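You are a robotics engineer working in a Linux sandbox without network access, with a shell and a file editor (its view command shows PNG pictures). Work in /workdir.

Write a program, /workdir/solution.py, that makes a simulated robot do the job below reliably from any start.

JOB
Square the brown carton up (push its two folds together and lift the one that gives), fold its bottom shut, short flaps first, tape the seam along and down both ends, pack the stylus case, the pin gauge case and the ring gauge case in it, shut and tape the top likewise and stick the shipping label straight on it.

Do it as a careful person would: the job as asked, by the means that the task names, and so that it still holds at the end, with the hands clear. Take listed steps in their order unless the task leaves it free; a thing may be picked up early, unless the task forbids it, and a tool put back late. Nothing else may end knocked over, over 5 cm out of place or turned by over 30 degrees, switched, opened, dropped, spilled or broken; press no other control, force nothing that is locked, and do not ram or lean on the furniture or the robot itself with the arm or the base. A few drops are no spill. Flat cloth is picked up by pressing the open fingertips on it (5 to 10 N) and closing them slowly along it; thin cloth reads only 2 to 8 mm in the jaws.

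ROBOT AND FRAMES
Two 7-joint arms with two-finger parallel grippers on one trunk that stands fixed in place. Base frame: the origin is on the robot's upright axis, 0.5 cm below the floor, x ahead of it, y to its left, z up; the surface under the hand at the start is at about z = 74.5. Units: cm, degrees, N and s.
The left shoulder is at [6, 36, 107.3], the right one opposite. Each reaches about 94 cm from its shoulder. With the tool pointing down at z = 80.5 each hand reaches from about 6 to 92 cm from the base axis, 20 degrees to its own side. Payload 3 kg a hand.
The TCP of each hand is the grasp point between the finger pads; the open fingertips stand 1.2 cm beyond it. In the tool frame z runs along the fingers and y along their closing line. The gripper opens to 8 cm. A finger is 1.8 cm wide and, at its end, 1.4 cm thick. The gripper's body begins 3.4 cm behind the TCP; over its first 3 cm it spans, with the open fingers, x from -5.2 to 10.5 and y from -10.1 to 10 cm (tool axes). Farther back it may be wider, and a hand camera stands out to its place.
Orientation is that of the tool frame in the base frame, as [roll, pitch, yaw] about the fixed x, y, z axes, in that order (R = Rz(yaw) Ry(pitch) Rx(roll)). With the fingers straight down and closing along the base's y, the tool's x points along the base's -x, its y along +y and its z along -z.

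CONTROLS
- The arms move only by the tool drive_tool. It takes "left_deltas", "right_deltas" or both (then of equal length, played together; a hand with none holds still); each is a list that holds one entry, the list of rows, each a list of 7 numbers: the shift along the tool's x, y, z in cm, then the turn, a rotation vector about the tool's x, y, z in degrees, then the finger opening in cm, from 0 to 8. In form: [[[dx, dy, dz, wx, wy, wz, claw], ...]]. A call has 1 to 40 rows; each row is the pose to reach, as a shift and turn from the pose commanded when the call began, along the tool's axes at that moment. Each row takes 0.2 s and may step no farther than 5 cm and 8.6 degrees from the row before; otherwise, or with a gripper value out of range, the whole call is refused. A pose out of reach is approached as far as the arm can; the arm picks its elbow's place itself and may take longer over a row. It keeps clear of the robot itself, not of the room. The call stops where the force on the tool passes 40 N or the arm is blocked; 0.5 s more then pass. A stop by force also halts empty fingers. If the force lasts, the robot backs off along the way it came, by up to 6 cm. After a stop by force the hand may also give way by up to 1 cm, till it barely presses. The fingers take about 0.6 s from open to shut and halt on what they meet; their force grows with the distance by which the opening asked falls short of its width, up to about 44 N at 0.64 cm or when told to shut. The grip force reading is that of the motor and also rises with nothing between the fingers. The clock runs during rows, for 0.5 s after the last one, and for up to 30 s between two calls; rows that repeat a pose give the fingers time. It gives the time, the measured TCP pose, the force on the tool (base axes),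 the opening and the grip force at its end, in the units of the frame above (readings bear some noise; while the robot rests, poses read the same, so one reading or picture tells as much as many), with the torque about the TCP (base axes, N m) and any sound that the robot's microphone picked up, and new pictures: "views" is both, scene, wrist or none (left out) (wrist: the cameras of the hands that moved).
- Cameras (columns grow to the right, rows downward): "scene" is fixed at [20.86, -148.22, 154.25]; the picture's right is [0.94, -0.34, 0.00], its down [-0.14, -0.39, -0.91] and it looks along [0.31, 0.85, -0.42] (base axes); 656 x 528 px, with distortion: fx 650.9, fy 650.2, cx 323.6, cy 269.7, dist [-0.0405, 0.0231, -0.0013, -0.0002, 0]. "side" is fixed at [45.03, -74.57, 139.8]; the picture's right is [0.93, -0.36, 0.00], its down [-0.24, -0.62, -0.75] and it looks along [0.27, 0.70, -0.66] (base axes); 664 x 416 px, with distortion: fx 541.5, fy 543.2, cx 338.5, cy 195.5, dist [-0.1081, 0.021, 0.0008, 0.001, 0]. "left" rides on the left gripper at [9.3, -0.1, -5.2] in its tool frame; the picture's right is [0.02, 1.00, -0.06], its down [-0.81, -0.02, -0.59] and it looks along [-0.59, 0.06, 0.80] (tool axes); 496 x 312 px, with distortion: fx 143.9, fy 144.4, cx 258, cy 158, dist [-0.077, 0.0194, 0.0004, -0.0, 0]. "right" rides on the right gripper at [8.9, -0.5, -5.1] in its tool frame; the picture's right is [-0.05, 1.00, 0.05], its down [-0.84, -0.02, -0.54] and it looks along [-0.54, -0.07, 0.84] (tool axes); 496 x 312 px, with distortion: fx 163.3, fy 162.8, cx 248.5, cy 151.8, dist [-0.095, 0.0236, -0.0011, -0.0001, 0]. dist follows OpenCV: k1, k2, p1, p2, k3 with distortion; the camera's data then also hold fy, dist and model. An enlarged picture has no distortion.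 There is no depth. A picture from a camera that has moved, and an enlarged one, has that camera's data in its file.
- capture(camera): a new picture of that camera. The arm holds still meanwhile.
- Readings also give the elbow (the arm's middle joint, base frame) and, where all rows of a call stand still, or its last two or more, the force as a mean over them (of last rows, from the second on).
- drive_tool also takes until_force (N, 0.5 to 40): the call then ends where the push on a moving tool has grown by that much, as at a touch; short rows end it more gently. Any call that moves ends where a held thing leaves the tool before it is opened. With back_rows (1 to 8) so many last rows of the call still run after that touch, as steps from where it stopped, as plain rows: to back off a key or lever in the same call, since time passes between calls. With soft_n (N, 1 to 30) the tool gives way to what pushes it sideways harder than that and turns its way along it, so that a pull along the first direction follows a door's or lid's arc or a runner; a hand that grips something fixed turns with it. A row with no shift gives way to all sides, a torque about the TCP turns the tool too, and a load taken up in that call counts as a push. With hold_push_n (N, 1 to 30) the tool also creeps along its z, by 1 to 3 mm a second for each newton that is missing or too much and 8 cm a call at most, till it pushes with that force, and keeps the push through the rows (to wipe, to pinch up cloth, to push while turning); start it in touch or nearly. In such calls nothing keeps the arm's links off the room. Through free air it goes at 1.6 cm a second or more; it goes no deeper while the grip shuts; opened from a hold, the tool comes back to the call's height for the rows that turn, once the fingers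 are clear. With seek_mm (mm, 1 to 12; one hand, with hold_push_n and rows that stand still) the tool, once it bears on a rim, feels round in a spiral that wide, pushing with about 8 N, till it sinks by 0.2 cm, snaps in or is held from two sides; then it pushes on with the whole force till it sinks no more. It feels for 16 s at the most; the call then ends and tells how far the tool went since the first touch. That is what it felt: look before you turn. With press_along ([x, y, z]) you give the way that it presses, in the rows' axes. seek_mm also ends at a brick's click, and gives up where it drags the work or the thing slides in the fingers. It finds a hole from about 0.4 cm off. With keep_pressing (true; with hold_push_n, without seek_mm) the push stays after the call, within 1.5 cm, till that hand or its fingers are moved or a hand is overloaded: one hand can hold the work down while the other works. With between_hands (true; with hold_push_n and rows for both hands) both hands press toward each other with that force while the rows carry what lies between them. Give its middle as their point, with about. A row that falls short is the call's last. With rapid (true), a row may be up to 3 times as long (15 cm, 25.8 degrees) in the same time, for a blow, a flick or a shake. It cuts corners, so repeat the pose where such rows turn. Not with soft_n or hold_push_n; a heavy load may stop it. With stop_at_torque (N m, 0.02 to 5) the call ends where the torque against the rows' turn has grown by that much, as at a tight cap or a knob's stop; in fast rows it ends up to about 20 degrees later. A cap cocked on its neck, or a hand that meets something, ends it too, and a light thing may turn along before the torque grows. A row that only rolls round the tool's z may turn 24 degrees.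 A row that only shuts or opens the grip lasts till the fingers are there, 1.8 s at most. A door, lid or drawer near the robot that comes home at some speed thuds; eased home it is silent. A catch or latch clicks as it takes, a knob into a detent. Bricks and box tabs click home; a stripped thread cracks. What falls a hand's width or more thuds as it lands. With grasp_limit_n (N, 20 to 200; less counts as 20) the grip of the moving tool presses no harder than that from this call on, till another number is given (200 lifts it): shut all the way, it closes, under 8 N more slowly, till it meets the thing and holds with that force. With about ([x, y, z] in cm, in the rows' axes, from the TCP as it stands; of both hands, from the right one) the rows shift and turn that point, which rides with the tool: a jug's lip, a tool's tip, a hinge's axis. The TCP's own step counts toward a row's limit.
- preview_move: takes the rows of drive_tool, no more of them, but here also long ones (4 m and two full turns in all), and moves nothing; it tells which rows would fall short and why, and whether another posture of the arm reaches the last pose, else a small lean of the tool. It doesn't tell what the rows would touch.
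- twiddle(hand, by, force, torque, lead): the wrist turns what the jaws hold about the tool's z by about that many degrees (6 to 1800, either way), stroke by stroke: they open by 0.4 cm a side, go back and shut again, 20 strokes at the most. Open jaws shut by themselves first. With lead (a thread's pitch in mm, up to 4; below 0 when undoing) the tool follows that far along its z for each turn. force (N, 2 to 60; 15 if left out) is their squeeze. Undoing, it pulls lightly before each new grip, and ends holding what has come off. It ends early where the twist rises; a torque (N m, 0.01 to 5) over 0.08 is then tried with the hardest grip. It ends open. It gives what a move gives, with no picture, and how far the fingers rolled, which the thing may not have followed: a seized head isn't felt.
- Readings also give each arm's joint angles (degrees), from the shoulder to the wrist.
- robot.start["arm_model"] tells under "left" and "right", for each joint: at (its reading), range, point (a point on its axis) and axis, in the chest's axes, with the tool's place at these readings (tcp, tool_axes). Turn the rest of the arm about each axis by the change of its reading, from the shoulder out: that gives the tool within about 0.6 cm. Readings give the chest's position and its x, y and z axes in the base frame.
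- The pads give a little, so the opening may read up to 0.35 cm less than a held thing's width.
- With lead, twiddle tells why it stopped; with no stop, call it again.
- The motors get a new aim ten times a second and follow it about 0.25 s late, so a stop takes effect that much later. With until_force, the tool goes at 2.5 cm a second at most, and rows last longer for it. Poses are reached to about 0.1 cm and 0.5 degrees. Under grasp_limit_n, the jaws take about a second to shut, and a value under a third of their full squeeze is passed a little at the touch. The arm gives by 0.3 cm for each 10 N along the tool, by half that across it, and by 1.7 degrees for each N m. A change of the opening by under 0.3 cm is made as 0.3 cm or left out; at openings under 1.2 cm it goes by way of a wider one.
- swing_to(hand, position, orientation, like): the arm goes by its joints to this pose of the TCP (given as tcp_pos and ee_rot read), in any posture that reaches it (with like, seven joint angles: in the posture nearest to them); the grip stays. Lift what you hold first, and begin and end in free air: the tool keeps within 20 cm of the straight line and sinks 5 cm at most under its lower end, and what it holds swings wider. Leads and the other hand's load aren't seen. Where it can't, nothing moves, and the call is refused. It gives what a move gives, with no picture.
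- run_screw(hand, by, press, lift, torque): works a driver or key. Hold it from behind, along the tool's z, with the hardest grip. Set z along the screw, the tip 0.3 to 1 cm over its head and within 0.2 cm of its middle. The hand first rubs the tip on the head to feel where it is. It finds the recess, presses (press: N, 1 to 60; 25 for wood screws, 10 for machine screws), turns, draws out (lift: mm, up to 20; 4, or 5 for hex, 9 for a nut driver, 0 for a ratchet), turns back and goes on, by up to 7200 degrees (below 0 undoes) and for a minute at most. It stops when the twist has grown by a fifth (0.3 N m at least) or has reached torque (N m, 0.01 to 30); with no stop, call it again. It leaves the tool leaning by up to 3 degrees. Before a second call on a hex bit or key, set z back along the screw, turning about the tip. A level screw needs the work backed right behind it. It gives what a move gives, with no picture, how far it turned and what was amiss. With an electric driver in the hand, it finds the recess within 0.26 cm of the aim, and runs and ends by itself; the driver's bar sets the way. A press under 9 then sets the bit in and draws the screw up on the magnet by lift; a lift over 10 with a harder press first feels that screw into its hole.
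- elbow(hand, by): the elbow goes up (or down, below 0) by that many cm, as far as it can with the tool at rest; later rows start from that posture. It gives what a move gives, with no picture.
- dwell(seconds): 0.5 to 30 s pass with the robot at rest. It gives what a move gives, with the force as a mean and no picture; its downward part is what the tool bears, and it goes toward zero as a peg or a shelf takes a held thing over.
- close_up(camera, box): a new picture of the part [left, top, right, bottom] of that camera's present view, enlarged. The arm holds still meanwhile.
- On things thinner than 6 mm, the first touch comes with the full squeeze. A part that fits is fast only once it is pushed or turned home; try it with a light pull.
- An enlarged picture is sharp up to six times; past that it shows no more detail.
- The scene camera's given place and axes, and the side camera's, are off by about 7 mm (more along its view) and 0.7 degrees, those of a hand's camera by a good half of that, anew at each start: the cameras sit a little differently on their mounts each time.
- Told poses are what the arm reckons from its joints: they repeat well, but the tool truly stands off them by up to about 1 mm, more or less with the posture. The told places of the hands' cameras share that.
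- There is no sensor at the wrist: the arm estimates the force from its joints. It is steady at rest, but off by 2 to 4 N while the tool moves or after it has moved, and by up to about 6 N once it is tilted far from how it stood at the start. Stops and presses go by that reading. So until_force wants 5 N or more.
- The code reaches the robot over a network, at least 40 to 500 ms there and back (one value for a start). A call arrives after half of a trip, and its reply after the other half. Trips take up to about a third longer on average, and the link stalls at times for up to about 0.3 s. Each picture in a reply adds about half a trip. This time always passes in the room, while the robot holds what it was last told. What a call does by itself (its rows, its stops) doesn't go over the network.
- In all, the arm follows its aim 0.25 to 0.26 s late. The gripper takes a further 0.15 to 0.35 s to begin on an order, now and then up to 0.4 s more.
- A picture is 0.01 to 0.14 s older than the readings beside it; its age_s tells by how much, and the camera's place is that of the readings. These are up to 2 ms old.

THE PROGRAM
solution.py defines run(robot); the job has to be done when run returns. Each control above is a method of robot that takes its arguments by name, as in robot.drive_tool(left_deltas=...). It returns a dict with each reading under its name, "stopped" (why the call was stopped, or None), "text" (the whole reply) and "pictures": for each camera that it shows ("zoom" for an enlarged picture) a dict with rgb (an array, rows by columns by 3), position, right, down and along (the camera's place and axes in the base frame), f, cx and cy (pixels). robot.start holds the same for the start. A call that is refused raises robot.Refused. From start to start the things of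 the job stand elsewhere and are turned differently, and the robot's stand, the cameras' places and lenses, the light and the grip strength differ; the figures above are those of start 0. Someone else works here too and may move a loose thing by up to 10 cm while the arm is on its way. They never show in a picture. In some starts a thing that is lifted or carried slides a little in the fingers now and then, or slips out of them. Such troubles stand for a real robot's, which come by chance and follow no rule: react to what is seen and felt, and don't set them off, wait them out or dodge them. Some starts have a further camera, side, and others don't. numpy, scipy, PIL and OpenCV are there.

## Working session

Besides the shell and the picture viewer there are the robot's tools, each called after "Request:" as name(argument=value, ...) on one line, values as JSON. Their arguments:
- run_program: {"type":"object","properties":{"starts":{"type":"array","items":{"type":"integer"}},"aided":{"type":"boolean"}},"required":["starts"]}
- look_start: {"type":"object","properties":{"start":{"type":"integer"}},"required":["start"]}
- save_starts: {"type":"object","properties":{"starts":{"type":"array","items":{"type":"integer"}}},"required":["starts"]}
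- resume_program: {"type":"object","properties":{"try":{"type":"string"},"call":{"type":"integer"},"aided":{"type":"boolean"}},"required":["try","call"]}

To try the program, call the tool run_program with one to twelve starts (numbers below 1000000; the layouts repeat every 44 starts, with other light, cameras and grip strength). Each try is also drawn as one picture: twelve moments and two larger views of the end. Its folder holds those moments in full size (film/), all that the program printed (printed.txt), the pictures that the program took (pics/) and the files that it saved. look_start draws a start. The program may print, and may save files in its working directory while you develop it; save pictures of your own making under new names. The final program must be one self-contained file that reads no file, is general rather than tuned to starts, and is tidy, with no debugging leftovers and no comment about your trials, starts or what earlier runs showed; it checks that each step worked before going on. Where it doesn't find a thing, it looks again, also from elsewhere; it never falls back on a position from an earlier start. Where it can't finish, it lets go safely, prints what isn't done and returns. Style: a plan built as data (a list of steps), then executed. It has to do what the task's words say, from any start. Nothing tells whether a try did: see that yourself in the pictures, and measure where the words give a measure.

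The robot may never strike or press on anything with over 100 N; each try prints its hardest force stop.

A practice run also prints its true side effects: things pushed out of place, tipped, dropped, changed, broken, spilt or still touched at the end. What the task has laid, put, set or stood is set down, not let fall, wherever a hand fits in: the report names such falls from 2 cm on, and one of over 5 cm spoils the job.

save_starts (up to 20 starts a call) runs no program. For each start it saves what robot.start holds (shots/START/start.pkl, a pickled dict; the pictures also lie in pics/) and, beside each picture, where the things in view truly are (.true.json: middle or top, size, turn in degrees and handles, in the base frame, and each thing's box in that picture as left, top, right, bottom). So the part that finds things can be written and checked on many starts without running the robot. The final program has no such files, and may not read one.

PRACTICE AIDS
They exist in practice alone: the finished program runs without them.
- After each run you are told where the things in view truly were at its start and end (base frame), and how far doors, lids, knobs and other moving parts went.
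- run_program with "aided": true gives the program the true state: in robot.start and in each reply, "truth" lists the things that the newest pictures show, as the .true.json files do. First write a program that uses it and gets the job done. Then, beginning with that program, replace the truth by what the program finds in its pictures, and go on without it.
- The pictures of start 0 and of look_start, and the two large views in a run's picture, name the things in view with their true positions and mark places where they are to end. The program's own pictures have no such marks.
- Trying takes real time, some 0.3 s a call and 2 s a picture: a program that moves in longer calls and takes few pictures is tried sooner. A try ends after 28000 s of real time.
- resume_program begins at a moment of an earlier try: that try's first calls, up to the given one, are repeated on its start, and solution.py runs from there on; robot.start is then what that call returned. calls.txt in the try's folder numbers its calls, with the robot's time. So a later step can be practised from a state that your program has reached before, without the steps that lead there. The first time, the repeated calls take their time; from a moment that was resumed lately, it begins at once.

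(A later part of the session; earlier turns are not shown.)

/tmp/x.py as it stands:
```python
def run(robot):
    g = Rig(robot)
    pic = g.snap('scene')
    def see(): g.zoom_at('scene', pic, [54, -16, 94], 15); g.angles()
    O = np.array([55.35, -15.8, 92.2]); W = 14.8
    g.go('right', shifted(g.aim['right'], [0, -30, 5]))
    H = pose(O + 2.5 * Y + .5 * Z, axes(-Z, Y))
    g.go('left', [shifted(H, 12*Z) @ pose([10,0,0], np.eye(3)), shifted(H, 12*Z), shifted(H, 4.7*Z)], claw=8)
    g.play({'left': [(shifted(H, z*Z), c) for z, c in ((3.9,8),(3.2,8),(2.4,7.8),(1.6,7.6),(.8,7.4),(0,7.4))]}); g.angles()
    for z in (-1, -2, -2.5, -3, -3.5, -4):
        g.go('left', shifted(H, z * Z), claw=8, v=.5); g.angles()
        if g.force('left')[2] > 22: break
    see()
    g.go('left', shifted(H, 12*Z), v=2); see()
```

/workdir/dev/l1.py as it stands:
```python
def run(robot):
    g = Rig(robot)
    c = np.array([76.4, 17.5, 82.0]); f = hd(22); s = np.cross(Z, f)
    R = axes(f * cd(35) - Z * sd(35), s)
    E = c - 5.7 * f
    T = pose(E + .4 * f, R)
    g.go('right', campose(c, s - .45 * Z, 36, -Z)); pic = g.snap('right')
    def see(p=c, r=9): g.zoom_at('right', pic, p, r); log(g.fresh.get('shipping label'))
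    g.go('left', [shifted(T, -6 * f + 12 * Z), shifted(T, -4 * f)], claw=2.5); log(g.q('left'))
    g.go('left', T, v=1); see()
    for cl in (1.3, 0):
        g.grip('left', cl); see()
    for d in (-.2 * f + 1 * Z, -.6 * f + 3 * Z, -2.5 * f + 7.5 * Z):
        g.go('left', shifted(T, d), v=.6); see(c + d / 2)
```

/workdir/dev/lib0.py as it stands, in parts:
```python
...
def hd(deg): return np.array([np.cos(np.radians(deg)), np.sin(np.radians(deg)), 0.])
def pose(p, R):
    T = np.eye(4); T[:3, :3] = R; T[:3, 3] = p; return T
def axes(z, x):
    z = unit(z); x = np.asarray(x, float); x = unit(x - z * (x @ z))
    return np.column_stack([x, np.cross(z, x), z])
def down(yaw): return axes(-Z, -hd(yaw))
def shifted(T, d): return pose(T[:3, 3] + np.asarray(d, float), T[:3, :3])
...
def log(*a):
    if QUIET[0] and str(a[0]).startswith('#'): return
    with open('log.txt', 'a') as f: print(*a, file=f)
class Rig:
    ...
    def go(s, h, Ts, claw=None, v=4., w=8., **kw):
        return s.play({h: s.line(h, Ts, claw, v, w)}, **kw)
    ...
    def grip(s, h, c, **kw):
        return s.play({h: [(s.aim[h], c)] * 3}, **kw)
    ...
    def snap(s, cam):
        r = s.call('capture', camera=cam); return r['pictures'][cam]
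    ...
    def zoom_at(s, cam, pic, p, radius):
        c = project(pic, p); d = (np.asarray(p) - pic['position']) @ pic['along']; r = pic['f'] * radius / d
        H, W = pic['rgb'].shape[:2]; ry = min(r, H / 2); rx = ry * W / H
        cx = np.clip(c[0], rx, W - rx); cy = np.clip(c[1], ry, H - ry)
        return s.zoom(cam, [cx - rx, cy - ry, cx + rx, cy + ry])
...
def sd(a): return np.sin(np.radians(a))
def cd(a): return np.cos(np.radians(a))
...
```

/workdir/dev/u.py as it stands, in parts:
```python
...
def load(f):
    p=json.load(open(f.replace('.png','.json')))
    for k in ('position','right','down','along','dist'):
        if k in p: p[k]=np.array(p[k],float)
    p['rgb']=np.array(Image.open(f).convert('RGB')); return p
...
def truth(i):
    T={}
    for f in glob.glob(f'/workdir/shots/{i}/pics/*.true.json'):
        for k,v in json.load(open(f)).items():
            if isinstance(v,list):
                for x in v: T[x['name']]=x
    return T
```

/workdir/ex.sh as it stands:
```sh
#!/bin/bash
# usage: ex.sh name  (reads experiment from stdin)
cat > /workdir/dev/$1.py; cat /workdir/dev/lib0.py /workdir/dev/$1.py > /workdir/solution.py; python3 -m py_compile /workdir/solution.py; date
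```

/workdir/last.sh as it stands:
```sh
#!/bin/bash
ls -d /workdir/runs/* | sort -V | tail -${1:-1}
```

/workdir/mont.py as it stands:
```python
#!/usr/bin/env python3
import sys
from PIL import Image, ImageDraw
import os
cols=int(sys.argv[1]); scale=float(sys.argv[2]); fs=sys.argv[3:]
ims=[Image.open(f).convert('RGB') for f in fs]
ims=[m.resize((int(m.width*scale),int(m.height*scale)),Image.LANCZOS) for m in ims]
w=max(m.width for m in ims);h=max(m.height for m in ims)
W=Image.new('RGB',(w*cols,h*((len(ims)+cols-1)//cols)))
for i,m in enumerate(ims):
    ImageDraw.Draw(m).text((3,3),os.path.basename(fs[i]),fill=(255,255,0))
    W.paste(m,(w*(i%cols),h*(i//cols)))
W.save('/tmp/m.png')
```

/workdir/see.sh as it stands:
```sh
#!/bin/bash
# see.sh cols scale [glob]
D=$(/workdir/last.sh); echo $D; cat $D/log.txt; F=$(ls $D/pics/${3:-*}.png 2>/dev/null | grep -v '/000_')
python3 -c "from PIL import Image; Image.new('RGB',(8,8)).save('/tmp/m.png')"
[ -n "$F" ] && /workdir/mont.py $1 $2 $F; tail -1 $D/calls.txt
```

Request:
run_program(starts=[0], aided=true)

```text
start 0: the program crashed; ended at 4 s after 2 calls; force stops 0; side effects: none; picture: runs/044_start0/film.png
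truly, at the start (base frame, cm): brown carton middle [69.4, -16.6, 74.6], turned -71.0 degrees; stylus case middle [83.3, -0.6, 75.8], turned 105.0 degrees; brown carton inside top [65.4, -18.0, 81.5], turned -71.0 degrees; pin gauge case middle [67.5, -1.1, 76.1], turned 20.0 degrees; ring gauge case middle [55.2, 7.1, 76.2], turned 108.0 degrees; shipping label middle [76.4, 17.5, 82.0], turned -68.0 degrees; brown carton back bottom flap middle [66.0, -32.0, 75.5], turned to 0.0 degrees (shut 90.0, open 0.0); brown carton front bottom flap middle [61.6, -19.3, 74.6], turned to 0.0 degrees (shut 90.0, open 0.0); brown carton right bottom flap middle [67.6, -35.2, 74.9], turned to -0.0 degrees (shut 90.0, open 0.0); brown carton left bottom flap middle [60.8, -15.8, 75.3], turned to 0.0 degrees (shut 90.0, open 0.0); brown carton back wall middle [73.8, -29.2, 75.5], turned to 178.0 degrees (shut 90.0, open 0.0); brown carton right wall middle [75.0, -32.7, 74.9], turned to 2.0 degrees (shut 90.0, open 0.0); brown carton left wall middle [68.2, -13.2, 75.3], turned to 2.0 degrees (shut 90.0, open 0.0); brown carton back top flap middle [81.6, -26.5, 75.5], turned to 0.0 degrees (shut 90.0, open 0.0); yellow lead plug middle [59.7, 33.8, 75.2], turned 175.0 degrees; label feeder middle [78.8, 18.5, 78.2], turned -68.0 degrees
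truly, at the end (base frame, cm): brown carton middle [69.4, -16.6, 74.6], turned -71.0 degrees; stylus case middle [83.3, -0.6, 75.8], turned 105.0 degrees; brown carton inside top [65.4, -18.0, 81.5], turned -71.0 degrees; pin gauge case middle [67.5, -1.1, 76.1], turned 20.0 degrees; ring gauge case middle [55.2, 7.1, 76.2], turned 108.0 degrees; shipping label middle [76.4, 17.5, 82.0], turned -68.0 degrees; brown carton left top flap middle [75.6, -10.6, 75.3], turned to 0.0 degrees (shut 90.0, open 0.0); carton leaflet middle [101.3, -9.4, 87.7], turned -79.0 degrees; brown carton front top flap middle [77.2, -13.8, 74.6], turned to 0.0 degrees (shut 90.0, open 0.0); brown carton left wall middle [68.2, -13.2, 75.3], turned to 2.0 degrees (shut 90.0, open 0.0); brown carton back top flap middle [81.6, -26.5, 75.5], turned to 0.0 degrees (shut 90.0, open 0.0); brown carton left bottom flap middle [60.8, -15.8, 75.3], turned to 0.0 degrees (shut 90.0, open 0.0); label feeder middle [78.8, 18.5, 78.2], turned -68.0 degrees; brown carton back wall middle [73.8, -29.2, 75.5], turned to 178.0 degrees (shut 90.0, open 0.0); brown carton right top flap middle [82.5, -30.0, 74.9], turned to -0.0 degrees (shut 90.0, open 0.0); brown carton front bottom flap middle [61.6, -19.3, 74.6], turned to 0.0 degrees (shut 90.0, open 0.0)
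truly, parts that move: brown carton back bottom flap turns from 90 (shut) to 0 (open) degrees: 0 at the start, 0 to 0 on the way, 0 at the end; brown carton front bottom flap turns from 90 (shut) to 0 (open) degrees: 0 at the start, 0 to 0 on the way, 0 at the end; brown carton right bottom flap turns from 90 (shut) to 0 (open) degrees: -0 at the start, -0 to -0 on the way, -0 at the end; brown carton left bottom flap turns from 90 (shut) to 0 (open) degrees: 0 at the start, 0 to 0 on the way, 0 at the end; brown carton back wall turns from 90 (shut) to 0 (open) degrees: 178 at the start, 178 to 178 on the way, 178 at the end; brown carton right wall turns from 90 (shut) to 0 (open) degrees: 2 at the start, 2 to 2 on the way, 2 at the end; brown carton left wall turns from 90 (shut) to 0 (open) degrees: 2 at the start, 2 to 2 on the way, 2 at the end; brown carton back top flap turns from 90 (shut) to 0 (open) degrees: 0 at the start, 0 to 0 on the way, 0 at the end
Traceback (most recent call last):
  File "solution.py", line 127, in run
    g.go('right', campose(c, s - .45 * Z, 36, -Z)); pic = g.snap('right')
    ~~~~^^^^^^^^^^^^^^^^^^^^^^^^^^^^^^^^^^^^^^^^^^
  File "solution.py", line 84, in go
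    return s.play({h: s.line(h, Ts, claw, v, w)}, **kw)
           ~~~~~~^^^^^^^^^^^^^^^^^^^^^^^^^^^^^^^^^^^^^^
  File "solution.py", line 73, in play
    s.snap('scene'); raise RuntimeError(r['stopped'])
                     ^^^^^^^^^^^^^^^^^^^^^^^^^^^^^^^^
RuntimeError: None
```

```bash
cd /workdir && ./see.sh 3 1.1 '*zoom' | tail -22
```

```text
/workdir/runs/044_start0
#1 t=3.3 r:[81.35 -6.83 98.23] e=5.03,16.5 F=[0.2 0.7 1.2] g=7.99 right hand out of reach, approached as far as the arm can: row 13 (row 13: the arm is stretched; short by 0.4 cm and 1.0 degrees)
2 3.5 s capture
```

View /tmp/m.png

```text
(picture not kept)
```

```bash
cd /workdir && sed -e "s/g.go('right', campose.*/g.go('right', pose([40, -30, 112], down(0))); pic = g.snap('scene')/" -e "s/zoom_at('right'/zoom_at('scene'/" -e "s/r=9/r=11/" dev/l1.py > /tmp/x.py; ./ex.sh l1 </tmp/x.py
```

```text
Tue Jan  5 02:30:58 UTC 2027
```

Request:
run_program(starts=[0], aided=true)

```text
start 0: the program ran to its end; ended at 18 s after 15 calls; force stops 0; side effects: parcel label is still touched; picture: runs/045_start0/film.png
truly, at the start (base frame, cm): brown carton middle [69.4, -16.6, 74.6], turned -71.0 degrees; stylus case middle [83.3, -0.6, 75.8], turned 105.0 degrees; brown carton inside top [65.4, -18.0, 81.5], turned -71.0 degrees; pin gauge case middle [67.5, -1.1, 76.1], turned 20.0 degrees; ring gauge case middle [55.2, 7.1, 76.2], turned 108.0 degrees; shipping label middle [76.4, 17.5, 82.0], turned -68.0 degrees; brown carton back bottom flap middle [66.0, -32.0, 75.5], turned to 0.0 degrees (shut 90.0, open 0.0); brown carton front bottom flap middle [61.6, -19.3, 74.6], turned to 0.0 degrees (shut 90.0, open 0.0); brown carton right bottom flap middle [67.6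, -35.2, 74.9], turned to -0.0 degrees (shut 90.0, open 0.0); brown carton left bottom flap middle [60.8, -15.8, 75.3], turned to 0.0 degrees (shut 90.0, open 0.0); brown carton back wall middle [73.8, -29.2, 75.5], turned to 178.0 degrees (shut 90.0, open 0.0); brown carton right wall middle [75.0, -32.7, 74.9], turned to 2.0 degrees (shut 90.0, open 0.0); brown carton left wall middle [68.2, -13.2, 75.3], turned to 2.0 degrees (shut 90.0, open 0.0); brown carton back top flap middle [81.6, -26.5, 75.5], turned to 0.0 degrees (shut 90.0, open 0.0); yellow lead plug middle [59.7, 33.8, 75.2], turned 175.0 degrees; label feeder middle [78.8, 18.5, 78.2], turned -68.0 degrees
truly, at the end (base frame, cm): brown carton middle [69.4, -16.6, 74.6], turned -71.0 degrees; stylus case middle [83.3, -0.6, 75.8], turned 105.0 degrees; brown carton inside top [65.4, -18.0, 81.5], turned -71.0 degrees; pin gauge case middle [67.5, -1.1, 76.1], turned 20.0 degrees; ring gauge case middle [55.1, 7.1, 76.2], turned 108.0 degrees; shipping label middle [73.0, 16.2, 85.8], turned -68.0 degrees; label feeder middle [78.8, 18.5, 78.2], turned -68.0 degrees; yellow lead plug middle [59.7, 33.8, 75.2], turned 175.0 degrees; brown carton left top flap middle [75.6, -10.6, 75.3], turned to 0.0 degrees (shut 90.0, open 0.0); brown carton left wall middle [68.2, -13.2, 75.3], turned to 2.0 degrees (shut 90.0, open 0.0); brown carton front top flap middle [77.2, -13.8, 74.6], turned to 0.0 degrees (shut 90.0, open 0.0); brown carton left bottom flap middle [60.8, -15.8, 75.3], turned to 0.0 degrees (shut 90.0, open 0.0); black lead plug middle [64.8, 47.8, 75.2], turned -168.0 degrees; brown carton front bottom flap middle [61.6, -19.3, 74.6], turned to 0.0 degrees (shut 90.0, open 0.0); carton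 leaflet middle [101.3, -9.4, 87.7], turned -79.0 degrees; green lead plug middle [53.8, 50.4, 75.2], turned -168.0 degrees
truly, parts that move: brown carton back bottom flap turns from 90 (shut) to 0 (open) degrees: 0 at the start, 0 to 0 on the way, 0 at the end; brown carton front bottom flap turns from 90 (shut) to 0 (open) degrees: 0 at the start, 0 to 0 on the way, 0 at the end; brown carton right bottom flap turns from 90 (shut) to 0 (open) degrees: -0 at the start, -0 to -0 on the way, -0 at the end; brown carton left bottom flap turns from 90 (shut) to 0 (open) degrees: 0 at the start, 0 to 0 on the way, 0 at the end; brown carton back wall turns from 90 (shut) to 0 (open) degrees: 178 at the start, 178 to 178 on the way, 178 at the end; brown carton right wall turns from 90 (shut) to 0 (open) degrees: 2 at the start, 2 to 2 on the way, 2 at the end; brown carton left wall turns from 90 (shut) to 0 (open) degrees: 2 at the start, 2 to 2 on the way, 2 at the end; brown carton back top flap turns from 90 (shut) to 0 (open) degrees: 0 at the start, 0 to 0 on the way, 0 at the end
```

```bash
cd /workdir && ./see.sh 3 .8 '*zoom' | tail -22
```

```text
/workdir/runs/045_start0
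#1 t=1.9 r:[ 39.98 -30.02 111.94] e=0.07,0.3 F=[1.3 1.5 0.6] g=7.99 
#3 t=5.9 l:[67.91 14.02 82.22] e=0.26,0.6 F=[ 5.2 -0.3  5.8] g=2.49 
[  25.6   36.1   -1.3  111.9 -105.3   37.4   51.4]
#4 t=7.6 l:[71.48 15.57 81.93] e=0.09,0.2 F=[ 2.2 -0.9 -2.2] g=2.49 
{'name': 'shipping label', 'centre': [76.4, 17.5, 82.0], 'size': [7.6, 11.4, 0.0], 'yaw': -68.0, 'tilt': 0, 'foot_top_z': [81.9, 82.1]}
#6 t=9.6 l:[71.58 15.55 82.17] e=0.20,0.4 F=[3.2 0.2 1.4] g=1.33 
{'name': 'shipping label', 'centre': [76.4, 17.5, 82.0], 'size': [7.6, 11.4, 0.0], 'yaw': -68.0, 'tilt': 0, 'foot_top_z': [81.9, 82.1]}
#8 t=11.6 l:[71.6  15.57 83.21] e=1.22,1.6 F=[-2.4  3.2 20.7] g=0.41 
{'name': 'shipping label', 'centre': [76.4, 17.6, 82.6], 'size': [7.6, 11.4, 0.0], 'yaw': -68.0, 'tilt': 0, 'foot_top_z': [82.0, 83.2]}
#10 t=13.0 l:[71.87 15.69 83.86] e=1.06,1.5 F=[10.6  3.4 11.7] g=0.06 
{'name': 'shipping label', 'centre': [76.6, 17.6, 83.0], 'size': [7.6, 11.4, 0.0], 'yaw': -68.0, 'tilt': 0, 'foot_top_z': [82.0, 84.0]}
#12 t=14.8 l:[70.93 15.24 85.04] e=0.06,0.1 F=[ 2.  -1.7 -1.2] g=0.03 
{'name': 'shipping label', 'centre': [75.7, 17.2, 83.5], 'size': [7.6, 11.4, 0.0], 'yaw': -68.0, 'tilt': 13, 'foot_top_z': [82.0, 85.1]}
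#14 t=17.7 l:[69.15 14.62 89.54] e=0.06,0.1 F=[ 3.1 -1.3 -1.7] g=0.03 
{'name': 'shipping label', 'centre': [73.0, 16.2, 85.8], 'size': [7.6, 11.4, 0.0], 'yaw': -68.0, 'tilt': 44, 'foot_top_z': [82.0, 89.6]}
15 17.9 s close_up
```

View /tmp/m.png

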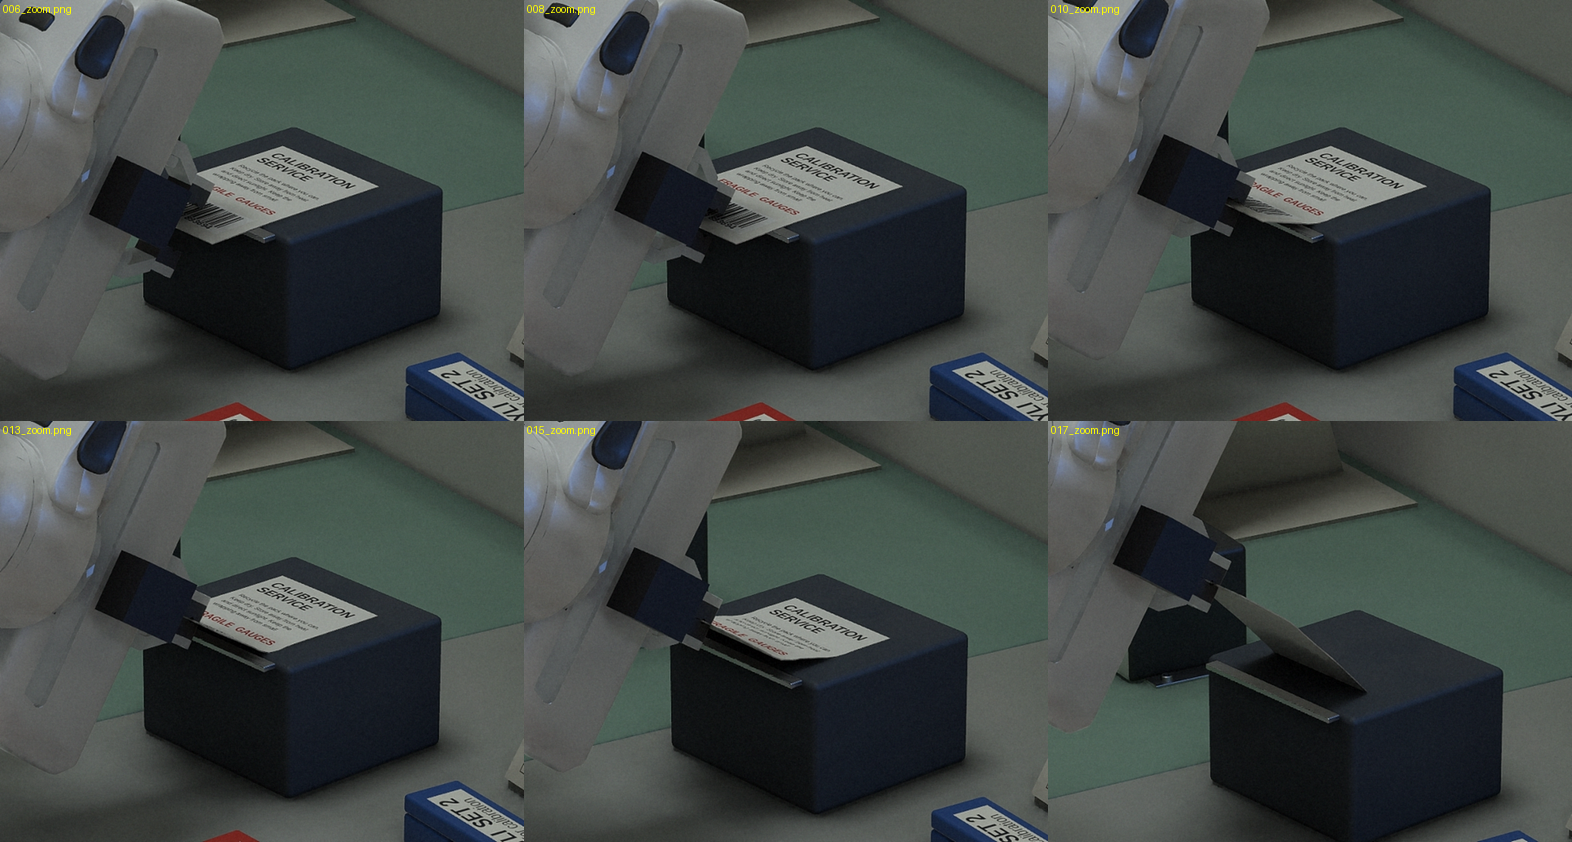

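```bash
cd /workdir && ./ex.sh l2 <<'E'
def run(robot):
    g = Rig(robot); g.claw['left'] = 0
    pic = g.snap('scene')
    f = hd(-20); s = np.cross(Z, f); E = np.array([63, -18, 75.8])
    def T(d, h, tilt): return pose(E + d * f + h * Z, axes(f * cd(tilt) - Z * sd(tilt), s))
    def see(p=E + 5 * f + 3 * Z, r=11): g.zoom_at('scene', pic, p, r); log(g.fresh.get('shipping label'))
    g.go('right', pose([40, -45, 112], down(0)))
    g.go('left', [shifted(g.aim['left'], 8 * Z), T(0, 18, 35)], v=2); see(E + 14 * Z)
    g.go('left', T(3, 9.5, 35), v=1); see()
    g.go('left', T(1.5, 6.5, 45), v=1); see()
    g.go('left', T(.8, 2.5, 65), v=1, w=4); see()
    g.grip('left', 1.5); see()
    g.go('left', T(-2, 4, 65), v=.6); see()
    g.go('left', T(-5, 14, 65), v=2); see()
E
```

```text
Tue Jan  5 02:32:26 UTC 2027
```

Request:
resume_program(try="045_start0", call=14, aided=true)

```text
start 0: the program ran to its end; ended at 39 s after 16 calls; force stops 0; side effects: parcel label does not stay where it was left; picture: runs/046_start0/film.png
truly, at the start (base frame, cm): brown carton middle [69.4, -16.6, 74.6], turned -71.0 degrees; stylus case middle [83.3, -0.6, 75.8], turned 105.0 degrees; brown carton inside top [65.4, -18.0, 81.5], turned -71.0 degrees; pin gauge case middle [67.5, -1.1, 76.1], turned 20.0 degrees; ring gauge case middle [55.2, 7.1, 76.2], turned 108.0 degrees; shipping label middle [76.4, 17.5, 82.0], turned -68.0 degrees; brown carton back bottom flap middle [66.0, -32.0, 75.5], turned to 0.0 degrees (shut 90.0, open 0.0); brown carton front bottom flap middle [61.6, -19.3, 74.6], turned to 0.0 degrees (shut 90.0, open 0.0); brown carton right bottom flap middle [67.6, -35.2, 74.9], turned to -0.0 degrees (shut 90.0, open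 0.0); brown carton left bottom flap middle [60.8, -15.8, 75.3], turned to 0.0 degrees (shut 90.0, open 0.0); brown carton back wall middle [73.8, -29.2, 75.5], turned to 178.0 degrees (shut 90.0, open 0.0); brown carton right wall middle [75.0, -32.7, 74.9], turned to 2.0 degrees (shut 90.0, open 0.0); brown carton left wall middle [68.2, -13.2, 75.3], turned to 2.0 degrees (shut 90.0, open 0.0); brown carton back top flap middle [81.6, -26.5, 75.5], turned to 0.0 degrees (shut 90.0, open 0.0); yellow lead plug middle [59.7, 33.8, 75.2], turned 175.0 degrees; label feeder middle [78.8, 18.5, 78.2], turned -68.0 degrees
truly, at the end (base frame, cm): brown carton middle [61.8, -14.6, 74.6], turned -93.0 degrees; stylus case middle [83.3, -0.6, 75.8], turned 105.0 degrees; brown carton inside top [57.5, -14.4, 81.5], turned -93.0 degrees; pin gauge case middle [67.4, -0.8, 76.1], turned 17.0 degrees; ring gauge case middle [55.1, 7.1, 76.2], turned 108.0 degrees; shipping label middle [59.6, -18.1, 84.4], turned -134.0 degrees; brown carton left wall middle [61.9, -11.0, 75.3], turned to 2.0 degrees (shut 90.0, open 0.0); brown carton front bottom flap middle [53.5, -14.2, 74.6], turned to 0.0 degrees (shut 90.0, open 0.0); brown carton left bottom flap middle [54.1, -10.7, 75.3], turned to 0.0 degrees (shut 90.0, open 0.0); brown carton back wall middle [61.2, -28.0, 75.5], turned to 178.0 degrees (shut 90.0, open 0.0); brown carton back bottom flap middle [52.9, -27.6, 75.5], turned to 0.2 degrees (shut 90.0, open 0.0); brown carton left top flap middle [69.8, -11.4, 75.3], turned to 0.0 degrees (shut 90.0, open 0.0); brown carton front top flap middle [70.0, -15.0, 74.6], turned to 0.1 degrees (shut 90.0, open 0.0); brown carton right wall middle [61.0, -31.6, 74.9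], turned to 2.0 degrees (shut 90.0, open 0.0); brown carton right bottom flap middle [53.1, -31.3, 74.9], turned to -0.0 degrees (shut 90.0, open 0.0); brown carton back top flap middle [69.4, -28.4, 75.5], turned to 0.0 degrees (shut 90.0, open 0.0)
truly, parts that move: brown carton back bottom flap turns from 90 (shut) to 0 (open) degrees: 0 at the start, 0 to 0.2 on the way, 0.2 at the end; brown carton front bottom flap turns from 90 (shut) to 0 (open) degrees: 0 at the start, 0 to 0.1 on the way, 0 at the end; brown carton right bottom flap turns from 90 (shut) to 0 (open) degrees: -0 at the start, -0 to -0 on the way, -0 at the end; brown carton left bottom flap turns from 90 (shut) to 0 (open) degrees: 0 at the start, 0 to 0 on the way, 0 at the end; brown carton back wall turns from 90 (shut) to 0 (open) degrees: 178 at the start, 178 to 178 on the way, 178 at the end; brown carton right wall turns from 90 (shut) to 0 (open) degrees: 2 at the start, 2 to 2 on the way, 2 at the end; brown carton left wall turns from 90 (shut) to 0 (open) degrees: 2 at the start, 2 to 2 on the way, 2 at the end; brown carton back top flap turns from 90 (shut) to 0 (open) degrees: 0 at the start, 0 to 0 on the way, 0 at the end
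```

```bash
cd /workdir && ./see.sh 4 .65 '*zoom' | tail -22
```

```text
/workdir/runs/046_start0
#2 t=19.5 r:[ 40.03 -45.01 112.02] e=0.04,0.2 F=[ 0.7  0.5 -0.7] g=7.99 
#3 t=24.4 l:[ 62.95 -18.04  93.72] e=0.10,0.3 F=[ 3.5 -1.4 -2.7] g=0.03 
{'name': 'shipping label', 'centre': [66.7, -19.4, 89.8], 'size': [7.6, 11.4, 0.0], 'yaw': -110.0, 'tilt': 47, 'foot_top_z': [85.8, 93.8]}
#5 t=27.5 l:[ 65.78 -19.05  85.21] e=0.10,0.2 F=[-0.1 -1.  -2.6] g=0.03 
{'name': 'shipping label', 'centre': [69.5, -20.4, 81.3], 'size': [7.6, 11.4, 0.0], 'yaw': -110.0, 'tilt': 47, 'foot_top_z': [77.3, 85.3]}
#7 t=29.3 l:[ 64.41 -18.51  82.23] e=0.07,0.3 F=[ 2.5 -1.2 -2.4] g=0.03 
{'name': 'shipping label', 'centre': [68.6, -20.0, 79.0], 'size': [7.6, 11.4, 0.0], 'yaw': -110.0, 'tilt': 35, 'foot_top_z': [75.7, 82.3]}
#9 t=31.5 l:[ 63.98 -18.33  78.98] e=0.72,0.6 F=[ 4.3 -2.6  9.5] g=0.03 
{'name': 'shipping label', 'centre': [68.2, -19.9, 77.3], 'size': [7.6, 11.4, 0.0], 'yaw': -110.0, 'tilt': 2, 'foot_top_z': [75.6, 79.1]}
#11 t=33.8 l:[ 63.99 -18.28  78.93] e=0.67,0.8 F=[ 1.2 -0.8 -1.4] g=1.53 
{'name': 'shipping label', 'centre': [67.9, -19.8, 77.2], 'size': [7.6, 11.4, 0.0], 'yaw': -110.0, 'tilt': 1, 'foot_top_z': [75.6, 78.8]}
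#13 t=36.0 l:[ 61.1  -17.29  79.74] e=0.07,0.2 F=[ 2.1 -0.9 -3.1] g=1.53 
{'name': 'shipping label', 'centre': [65.2, -18.7, 77.6], 'size': [7.6, 11.4, 0.0], 'yaw': -108.0, 'tilt': 27, 'foot_top_z': [75.6, 79.7]}
#15 t=38.3 l:[ 58.29 -16.27  89.72] e=0.08,0.2 F=[ 1.6 -0.6 -1.4] g=1.53 
{'name': 'shipping label', 'centre': [58.5, -17.1, 84.0], 'size': [7.6, 11.4, 0.0], 'yaw': -126.0, 'tilt': 83, 'foot_top_z': [78.0, 89.9]}
30 38.5 s close_up
```

View /tmp/m.png

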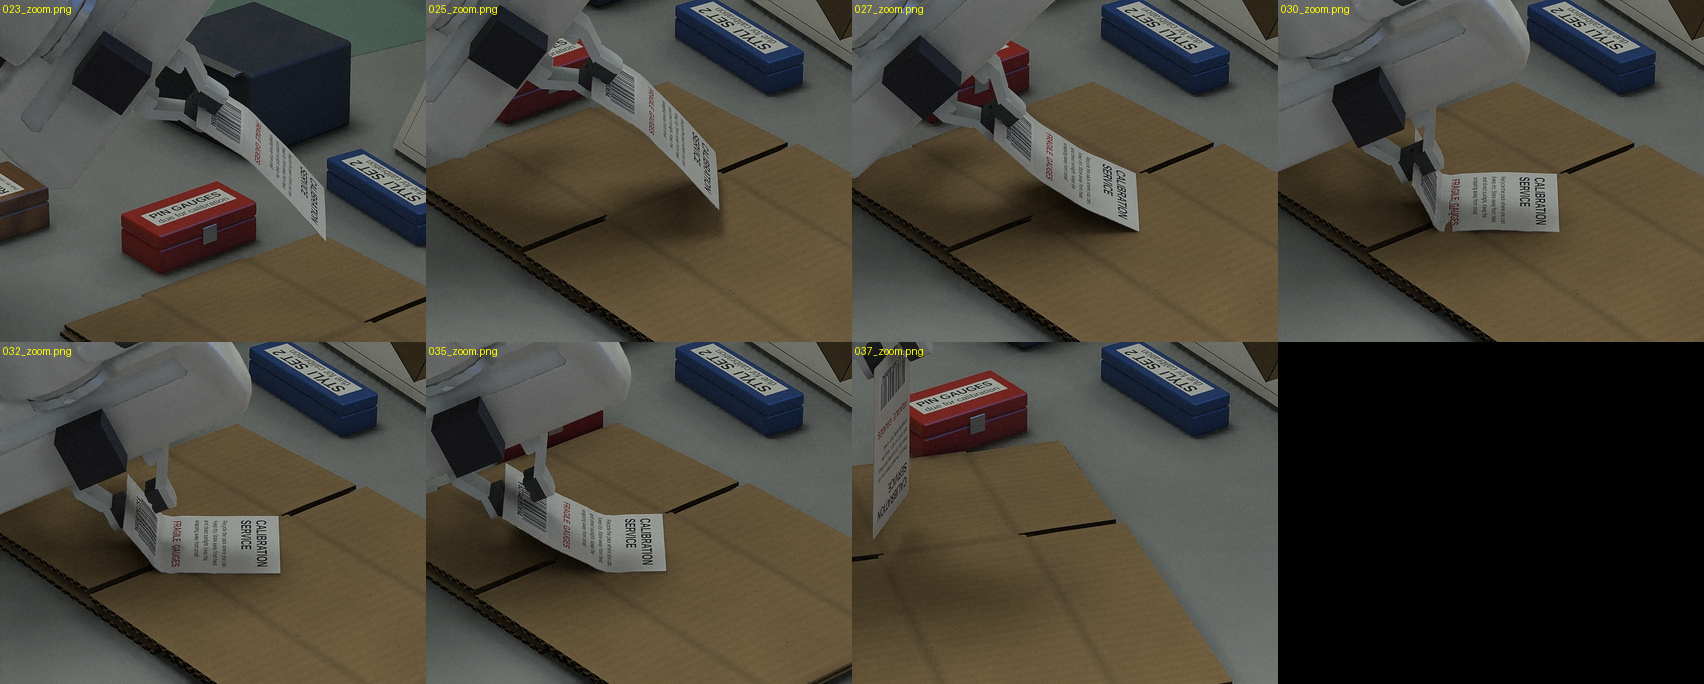

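```bash
cd /workdir && ls runs/003_start1/pics runs/004_start1/pics pics | head -40; cd dev; python3 -c "
from u import *
for i in range(40):
    T=truth(i); c=T.get('brown carton'); l=T.get('carton leaflet'); f=T.get('label feeder'); g=T.get('red tape gun')
    print(i, c and (c['centre'],c['yaw'],c['size'][:2]), 'leaf', l and (l['centre'][:2],l['yaw']), 'feed', f and (f['centre'][:2],f['yaw']), 'gun', g and (g['handles'][0][:2],g['yaw']))
"
```

```text
pics:

runs/003_start1/pics:
000_left.json
000_left.png
000_right.json
000_right.png
000_scene.json
000_scene.png
000_side.json
000_side.png
001_zoom.json
001_zoom.png
002_zoom.json
002_zoom.png
003_zoom.json
003_zoom.png
004_zoom.json
004_zoom.png
005_zoom.json
005_zoom.png
006_zoom.json
006_zoom.png
007_zoom.json
007_zoom.png

runs/004_start1/pics:
000_left.json
000_left.png
000_right.json
000_right.png
000_scene.json
000_scene.png
000_side.json
000_side.png
002_right.json
002_right.png
003_zoom.json
003_zoom.png
005_right.json
0 ([69.4, -16.6, 74.6], -71.0, [20.6, 9.7]) leaf None feed ([78.8, 18.5], -68.0) gun None
1 None leaf None feed ([77.9, 40.3], -48.0) gun ([69.0, -33.3], 39.0)
2 ([64.6, -13.0, 75.0], -87.0, [19.7, 10.1]) leaf None feed None gun None
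3 ([58.8, -8.5, 74.4], 116.0, [19.2, 9.5]) leaf None feed None gun None
4 None leaf None feed ([70.7, 29.8], -83.0) gun None
5 ([61.5, -10.8, 74.6], -91.0, [18.7, 10.3]) leaf None feed None gun ([51.1, -50.5], 33.0)
6 ([65.3, -20.4, 74.7], -107.0, [17.9, 9.4]) leaf None feed None gun None
7 ([70.2, -19.6, 74.0], -48.0, [18.8, 9.2]) leaf None feed ([81.5, 16.7], -68.0) gun None
8 None leaf None feed None gun None
9 ([70.6, -15.0, 73.7], -104.0, [21.0, 10.2]) leaf None feed ([86.2, 20.6], -98.0) gun None
10 None leaf ([86.3, -38.7], -102.0) feed ([84.5, 11.2], -114.0) gun ([49.4, -54.2], 46.0)
11 None leaf None feed ([81.5, 21.4], -67.0) gun None
12 None leaf None feed ([86.2, 8.1], -95.0) gun ([50.0, -60.7], 30.0)
13 None leaf None feed ([82.6, 23.3], -92.0) gun ([59.8, -42.9], -14.0)
14 None leaf None feed None gun None
15 ([64.9, -17.4, 74.0], -133.0, [18.7, 9.1]) leaf None feed ([88.7, 13.1], -117.0) gun None
16 ([72.9, -9.8, 74.7], -176.0, [19.2, 9.3]) leaf None feed None gun None
17 ([68.4, -15.3, 74.1], -76.0, [19.5, 9.2]) leaf None feed None gun None
18 None leaf None feed ([74.9, 18.4], -79.0) gun None
19 ([53.3, -7.8, 74.9], -88.0, [17.7, 9.4]) leaf None feed ([79.2, 23.1], -106.0) gun None
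20 ([64.9, -5.0, 74.4], -82.0, [19.4, 10.2]) leaf None feed ([70.4, 30.4], -62.0) gun ([67.6, -42.0], -15.0)
21 None leaf None feed ([78.7, 4.5], -102.0) gun None
22 ([58.2, -10.5, 73.7], -82.0, [18.0, 9.1]) leaf None feed None gun None
23 None leaf None feed None gun None
24 ([57.6, -20.1, 73.2], -111.0, [18.6, 9.5]) leaf None feed ([76.6, 22.8], -99.0) gun None
25 ([62.0, -30.7, 75.2], -123.0, [18.8, 10.2]) leaf None feed None gun None
26 ([49.2, -24.6, 73.4], -29.0, [17.7, 9.0]) leaf None feed ([80.2, 3.5], -94.0) gun None
27 ([68.8, -16.5, 74.9], -108.0, [17.8, 9.1]) leaf None feed ([84.9, 14.4], -86.0) gun None
28 ([61.8, -11.2, 74.2], -54.0, [18.8, 8.8]) leaf None feed ([67.4, 27.9], -52.0) gun None
29 ([58.7, -16.5, 73.7], -103.0, [18.0, 10.3]) leaf None feed None gun ([52.1, -57.3], 33.0)
30 ([74.3, -23.1, 73.9], -108.0, [20.7, 9.8]) leaf None feed ([77.8, 14.1], -93.0) gun None
31 ([54.2, 6.5, 74.2], -78.0, [17.4, 8.8]) leaf None feed None gun None
32 ([62.0, -24.6, 73.8], -82.0, [18.9, 8.7]) leaf None feed ([84.9, 11.8], -124.0) gun None
33 ([69.5, -10.8, 75.2], -101.0, [18.1, 9.7]) leaf None feed None gun None
34 ([68.5, -20.6, 74.3], -83.0, [18.4, 10.2]) leaf None feed ([73.4, 16.5], -111.0) gun ([48.0, -54.9], -20.0)
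35 ([64.1, -25.1, 74.8], -100.0, [18.4, 8.9]) leaf None feed None gun None
36 ([68.7, -8.9, 74.6], -99.0, [17.5, 10.3]) leaf None feed None gun None
37 ([61.3, -5.4, 73.8], -109.0, [19.7, 10.2]) leaf None feed None gun None
38 ([75.7, 2.1, 73.7], -141.0, [18.7, 9.1]) leaf None feed None gun ([67.9, -29.5], 36.0)
39 ([67.2, -35.2, 73.5], -97.0, [20.8, 8.9]) leaf None feed ([82.8, -6.2], -97.0) gun ([44.7, -70.3], 6.0)
```

```bash
cd /workdir && ./mont.py 6 .6 $(for i in $(seq 0 35); do echo shots/$i/pics/000_right.png; done)
```

```text
(no output)
```

View /tmp/m.png

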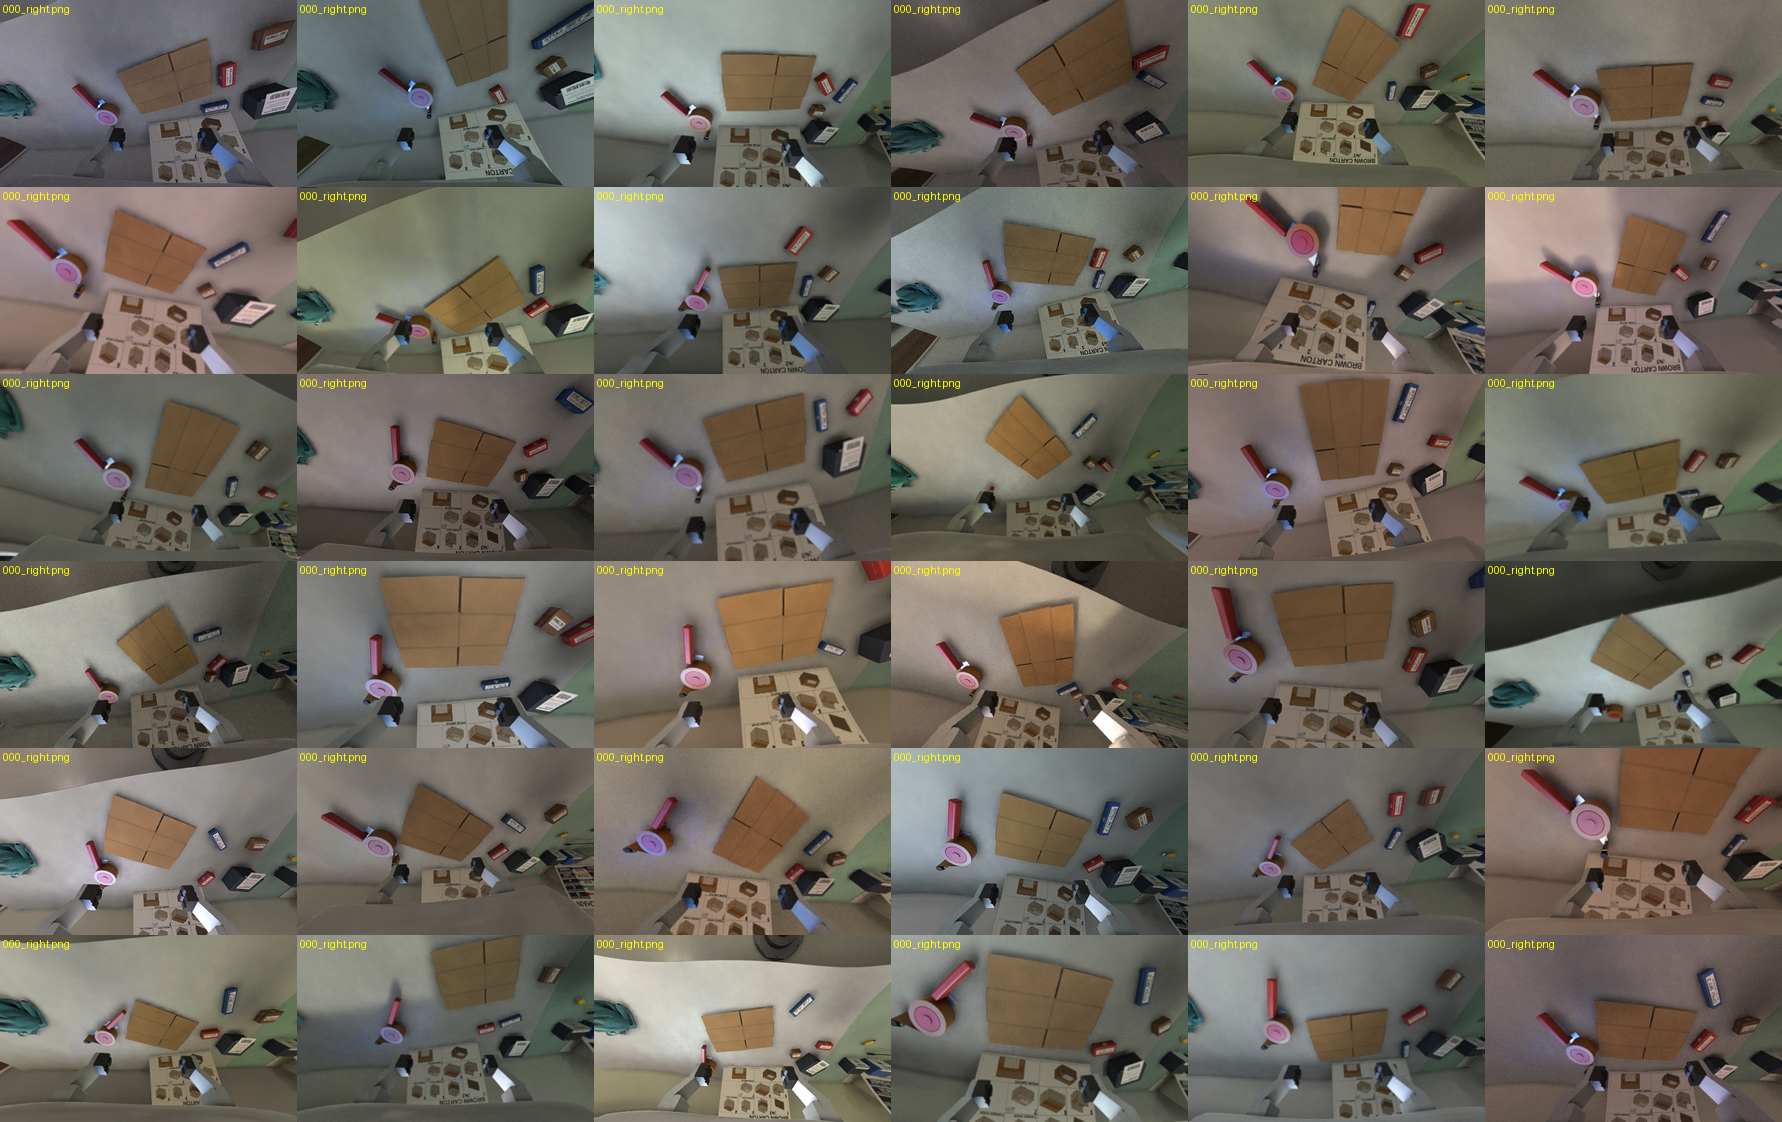

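```bash
cd /workdir/dev && python3 -c "
from u import *
rows=[];tc=[]
for i in range(40):
    s=pickle.load(open(f'../shots/{i}/start.pkl','rb'))
    for h in ('left','right'):
        p=s['pictures'][h]; R=Rot.from_euler('xyz',s[h+'_ee_rot'],degrees=True).as_matrix()
        c=R.T@(np.array(p['position'])-s[h+'_tcp_pos']); a=R.T@np.array(p['along']); r=R.T@np.array(p['right'])
        rows.append([*c,np.degrees(np.arctan2(-a[0],a[2])),np.degrees(np.arcsin(a[1])),p['f'],*p['rgb'].shape[:2],p['cx'],p['cy'],np.degrees(np.arctan(p['rgb'].shape[0]/2/p['f'])),np.degrees(np.arctan(p['rgb'].shape[1]/2/p['f'])),p['dist'][0]])
    tc.append([*s['left_tcp_pos'],*s['right_tcp_pos'],s['left_ee_rot'][2]%360,s['right_ee_rot'][2]%360,*s['chest position']])
rows=np.array(rows)
for q in (0,5,50,95,100): print(q,np.percentile(rows,q,axis=0))
print(np.min(tc,0));print(np.max(tc,0)); print(s.keys()); print(s['arm_model']['left']); print(s['pictures']['left'].keys()); print(s['chest axes'])
"; cat kin.py
```

```text
0 [  8.26  -0.67  -5.35  29.33  -3.86 141.   312.   496.   235.   146.6   38.05  51.21  -0.13]
5 [  8.42  -0.54  -5.28  29.72  -3.48 148.5  312.   496.   238.38 147.88  40.26  53.4   -0.13]
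50 [  8.94   0.03  -4.84  33.3   -0.66 160.25 312.   496.   247.05 155.35  44.23  57.13  -0.1 ]
95 [  9.47   0.59  -4.48  38.62   3.22 184.19 312.   496.   258.82 163.63  46.41  59.09  -0.06]
100 [  9.77   0.67  -4.39  39.15   3.79 199.3  312.   496.   260.9  165.4   47.89  60.38  -0.05]
[ 42.37  -1.5   98.    41.1  -41.29  97.48 179.9  179.8   -0.03  -0.02 107.28]
[ 68.45  39.7  108.44  68.52 -10.04 108.85 180.1  180.1    0.02   0.02 107.32]
dict_keys(['stopped', 'text', 't', 'left_tcp_pos', 'left_ee_rot', 'left_contact_force', 'left_wrist_torque', 'left_finger_gap', 'left_gripper_force', 'left_joint angles', 'left_elbow', 'right_tcp_pos', 'right_ee_rot', 'right_contact_force', 'right_wrist_torque', 'right_finger_gap', 'right_gripper_force', 'right_joint angles', 'right_elbow', 'chest position', 'chest axes', 'pictures', 'arm_model'])
{'at': [28.73, 22.09, 6.31, 88.66, -2.55, 69.39, 35.47], 'range': [[-164.0, 164.0], [-99.0, 99.0], [-164.0, 164.0], [6.0, 174.0], [-164.0, 164.0], [-33.0, 179.0], [-209.0, 119.0]], 'point': [[6.0, 36.0, 0.0], [6.0, 36.0, 0.0], [16.42, 30.29, 29.28], [22.65, 25.84, 26.2], [54.49, 3.59, 20.4], [54.49, 3.59, 20.4], [61.66, -1.51, 9.7]], 'axis': [[0.0, 0.0, -1.0], [0.4807, 0.8769, 0.0], [-0.3297, 0.1808, -0.9266], [0.5671, 0.8226, -0.0413], [-0.7623, 0.5432, 0.3519], [0.5804, 0.8143, 0.0003], [-0.0003, -0.0001, 1.0]], 'slides': [False, False, False, False, False, False, False], 'tcp': [61.66, -1.51, -0.3], 'tool_axes': [[-1.0, 0.0002, -0.0003], [0.0002, 1.0, 0.0001], [0.0003, 0.0001, -1.0]]}
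dict_keys(['position', 'right', 'down', 'along', 'f', 'cx', 'cy', 'fy', 'dist', 'model', 'age_s', 'rgb'])
[[1.0, 0.0, 0.0], [0.0, 1.0, 0.0], [0.0, 0.0, 1.0]]
import numpy as np
from scipy.spatial.transform import Rotation as Rot
LO=np.array([-164,-99,-164,6,-164,-33,-209.]); HI=np.array([164,99,164,174,164,179,119.])
SH={'left':np.array([6,36,107.3]),'right':np.array([6,-36,107.3])}
SG={'right':np.ones(7),'left':np.array([-1,1,-1,1,-1,1,-1.])}
HOME=np.array([0,0,0,120,0,60,0.])
OFF=np.array([[0,0,0],[0,0,0],[0,0,31.6],[8.25,0,0],[-8.25,0,38.4],[0,0,0],[-8.8,0,0]],float)
def chain(h,q):
    p=SH[h].copy();R=np.eye(3);P=[];A=[];Rs=[]
    sg=SG[h]
    for i,a in enumerate(np.radians(q)*sg):
        p=p+R@OFF[i];c,s=np.cos(a),np.sin(a)
        R=R@(np.array([[c,0,s],[0,1,0],[-s,0,c]]) if i%2 else np.array([[c,-s,0],[s,c,0],[0,0,1]]))
        P.append(p);A.append(sg[i]*R[:,1 if i%2 else 2]);Rs.append(R)
    T=np.eye(4);T[:3,:3]=R;T[:3,3]=p+20.7*R[:,2]
    return T,np.array(P),np.array(A),Rs
def ik(h,T,q,it=30,pull=0.,home=HOME):
    q=np.array(q,float)
    for k in range(it):
        F,P,A,_=chain(h,q)
        e=np.r_[(T[:3,3]-F[:3,3])/30,Rot.from_matrix(T[:3,:3]@F[:3,:3].T).as_rotvec()]
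        J=np.vstack([np.cross(A,F[:3,3]-P).T/30,A.T])
        Ji=J.T@np.linalg.inv(J@J.T+1e-3*np.eye(6))
        d=np.degrees(Ji@e)
        if pull and k<it-6:
            gq=(home-q)*np.array([1,1,1,.3,.5,.3,.1])+2*np.maximum(0,LO+25-q)-2*np.maximum(0,q-HI+25)
            d+=pull*(np.eye(7)-Ji@J)@gq
        elif np.linalg.norm(e)<1e-3: break
        q=np.clip(q+d*min(1,20/(np.abs(d).max()+1e-9)),LO,HI)
    return q,np.linalg.norm(e)*30
def margin(q): return np.minimum(q-LO,HI-q).min()
def follow(h,Ts,q=HOME,pull=.1,show=True):
    from lib0 import blend,gap
    A=chain(h,q)[0]
    for B in Ts:
        d,a=gap(A,B);n=max(1,int(max(d/5,a/10)));worst=0;m=999
        for k in range(n):
            q,e=ik(h,blend(A,B,(k+1)/n),q,12,pull);worst=max(worst,e);m=min(m,margin(q))
        A=B;P=chain(h,q)[1]
        if show: print(h,'q',q.round(0),'err %.1f margin %.0f'%(worst,m),'elbow',P[3].round(0),'wrist',P[5].round(0))
    return q
```

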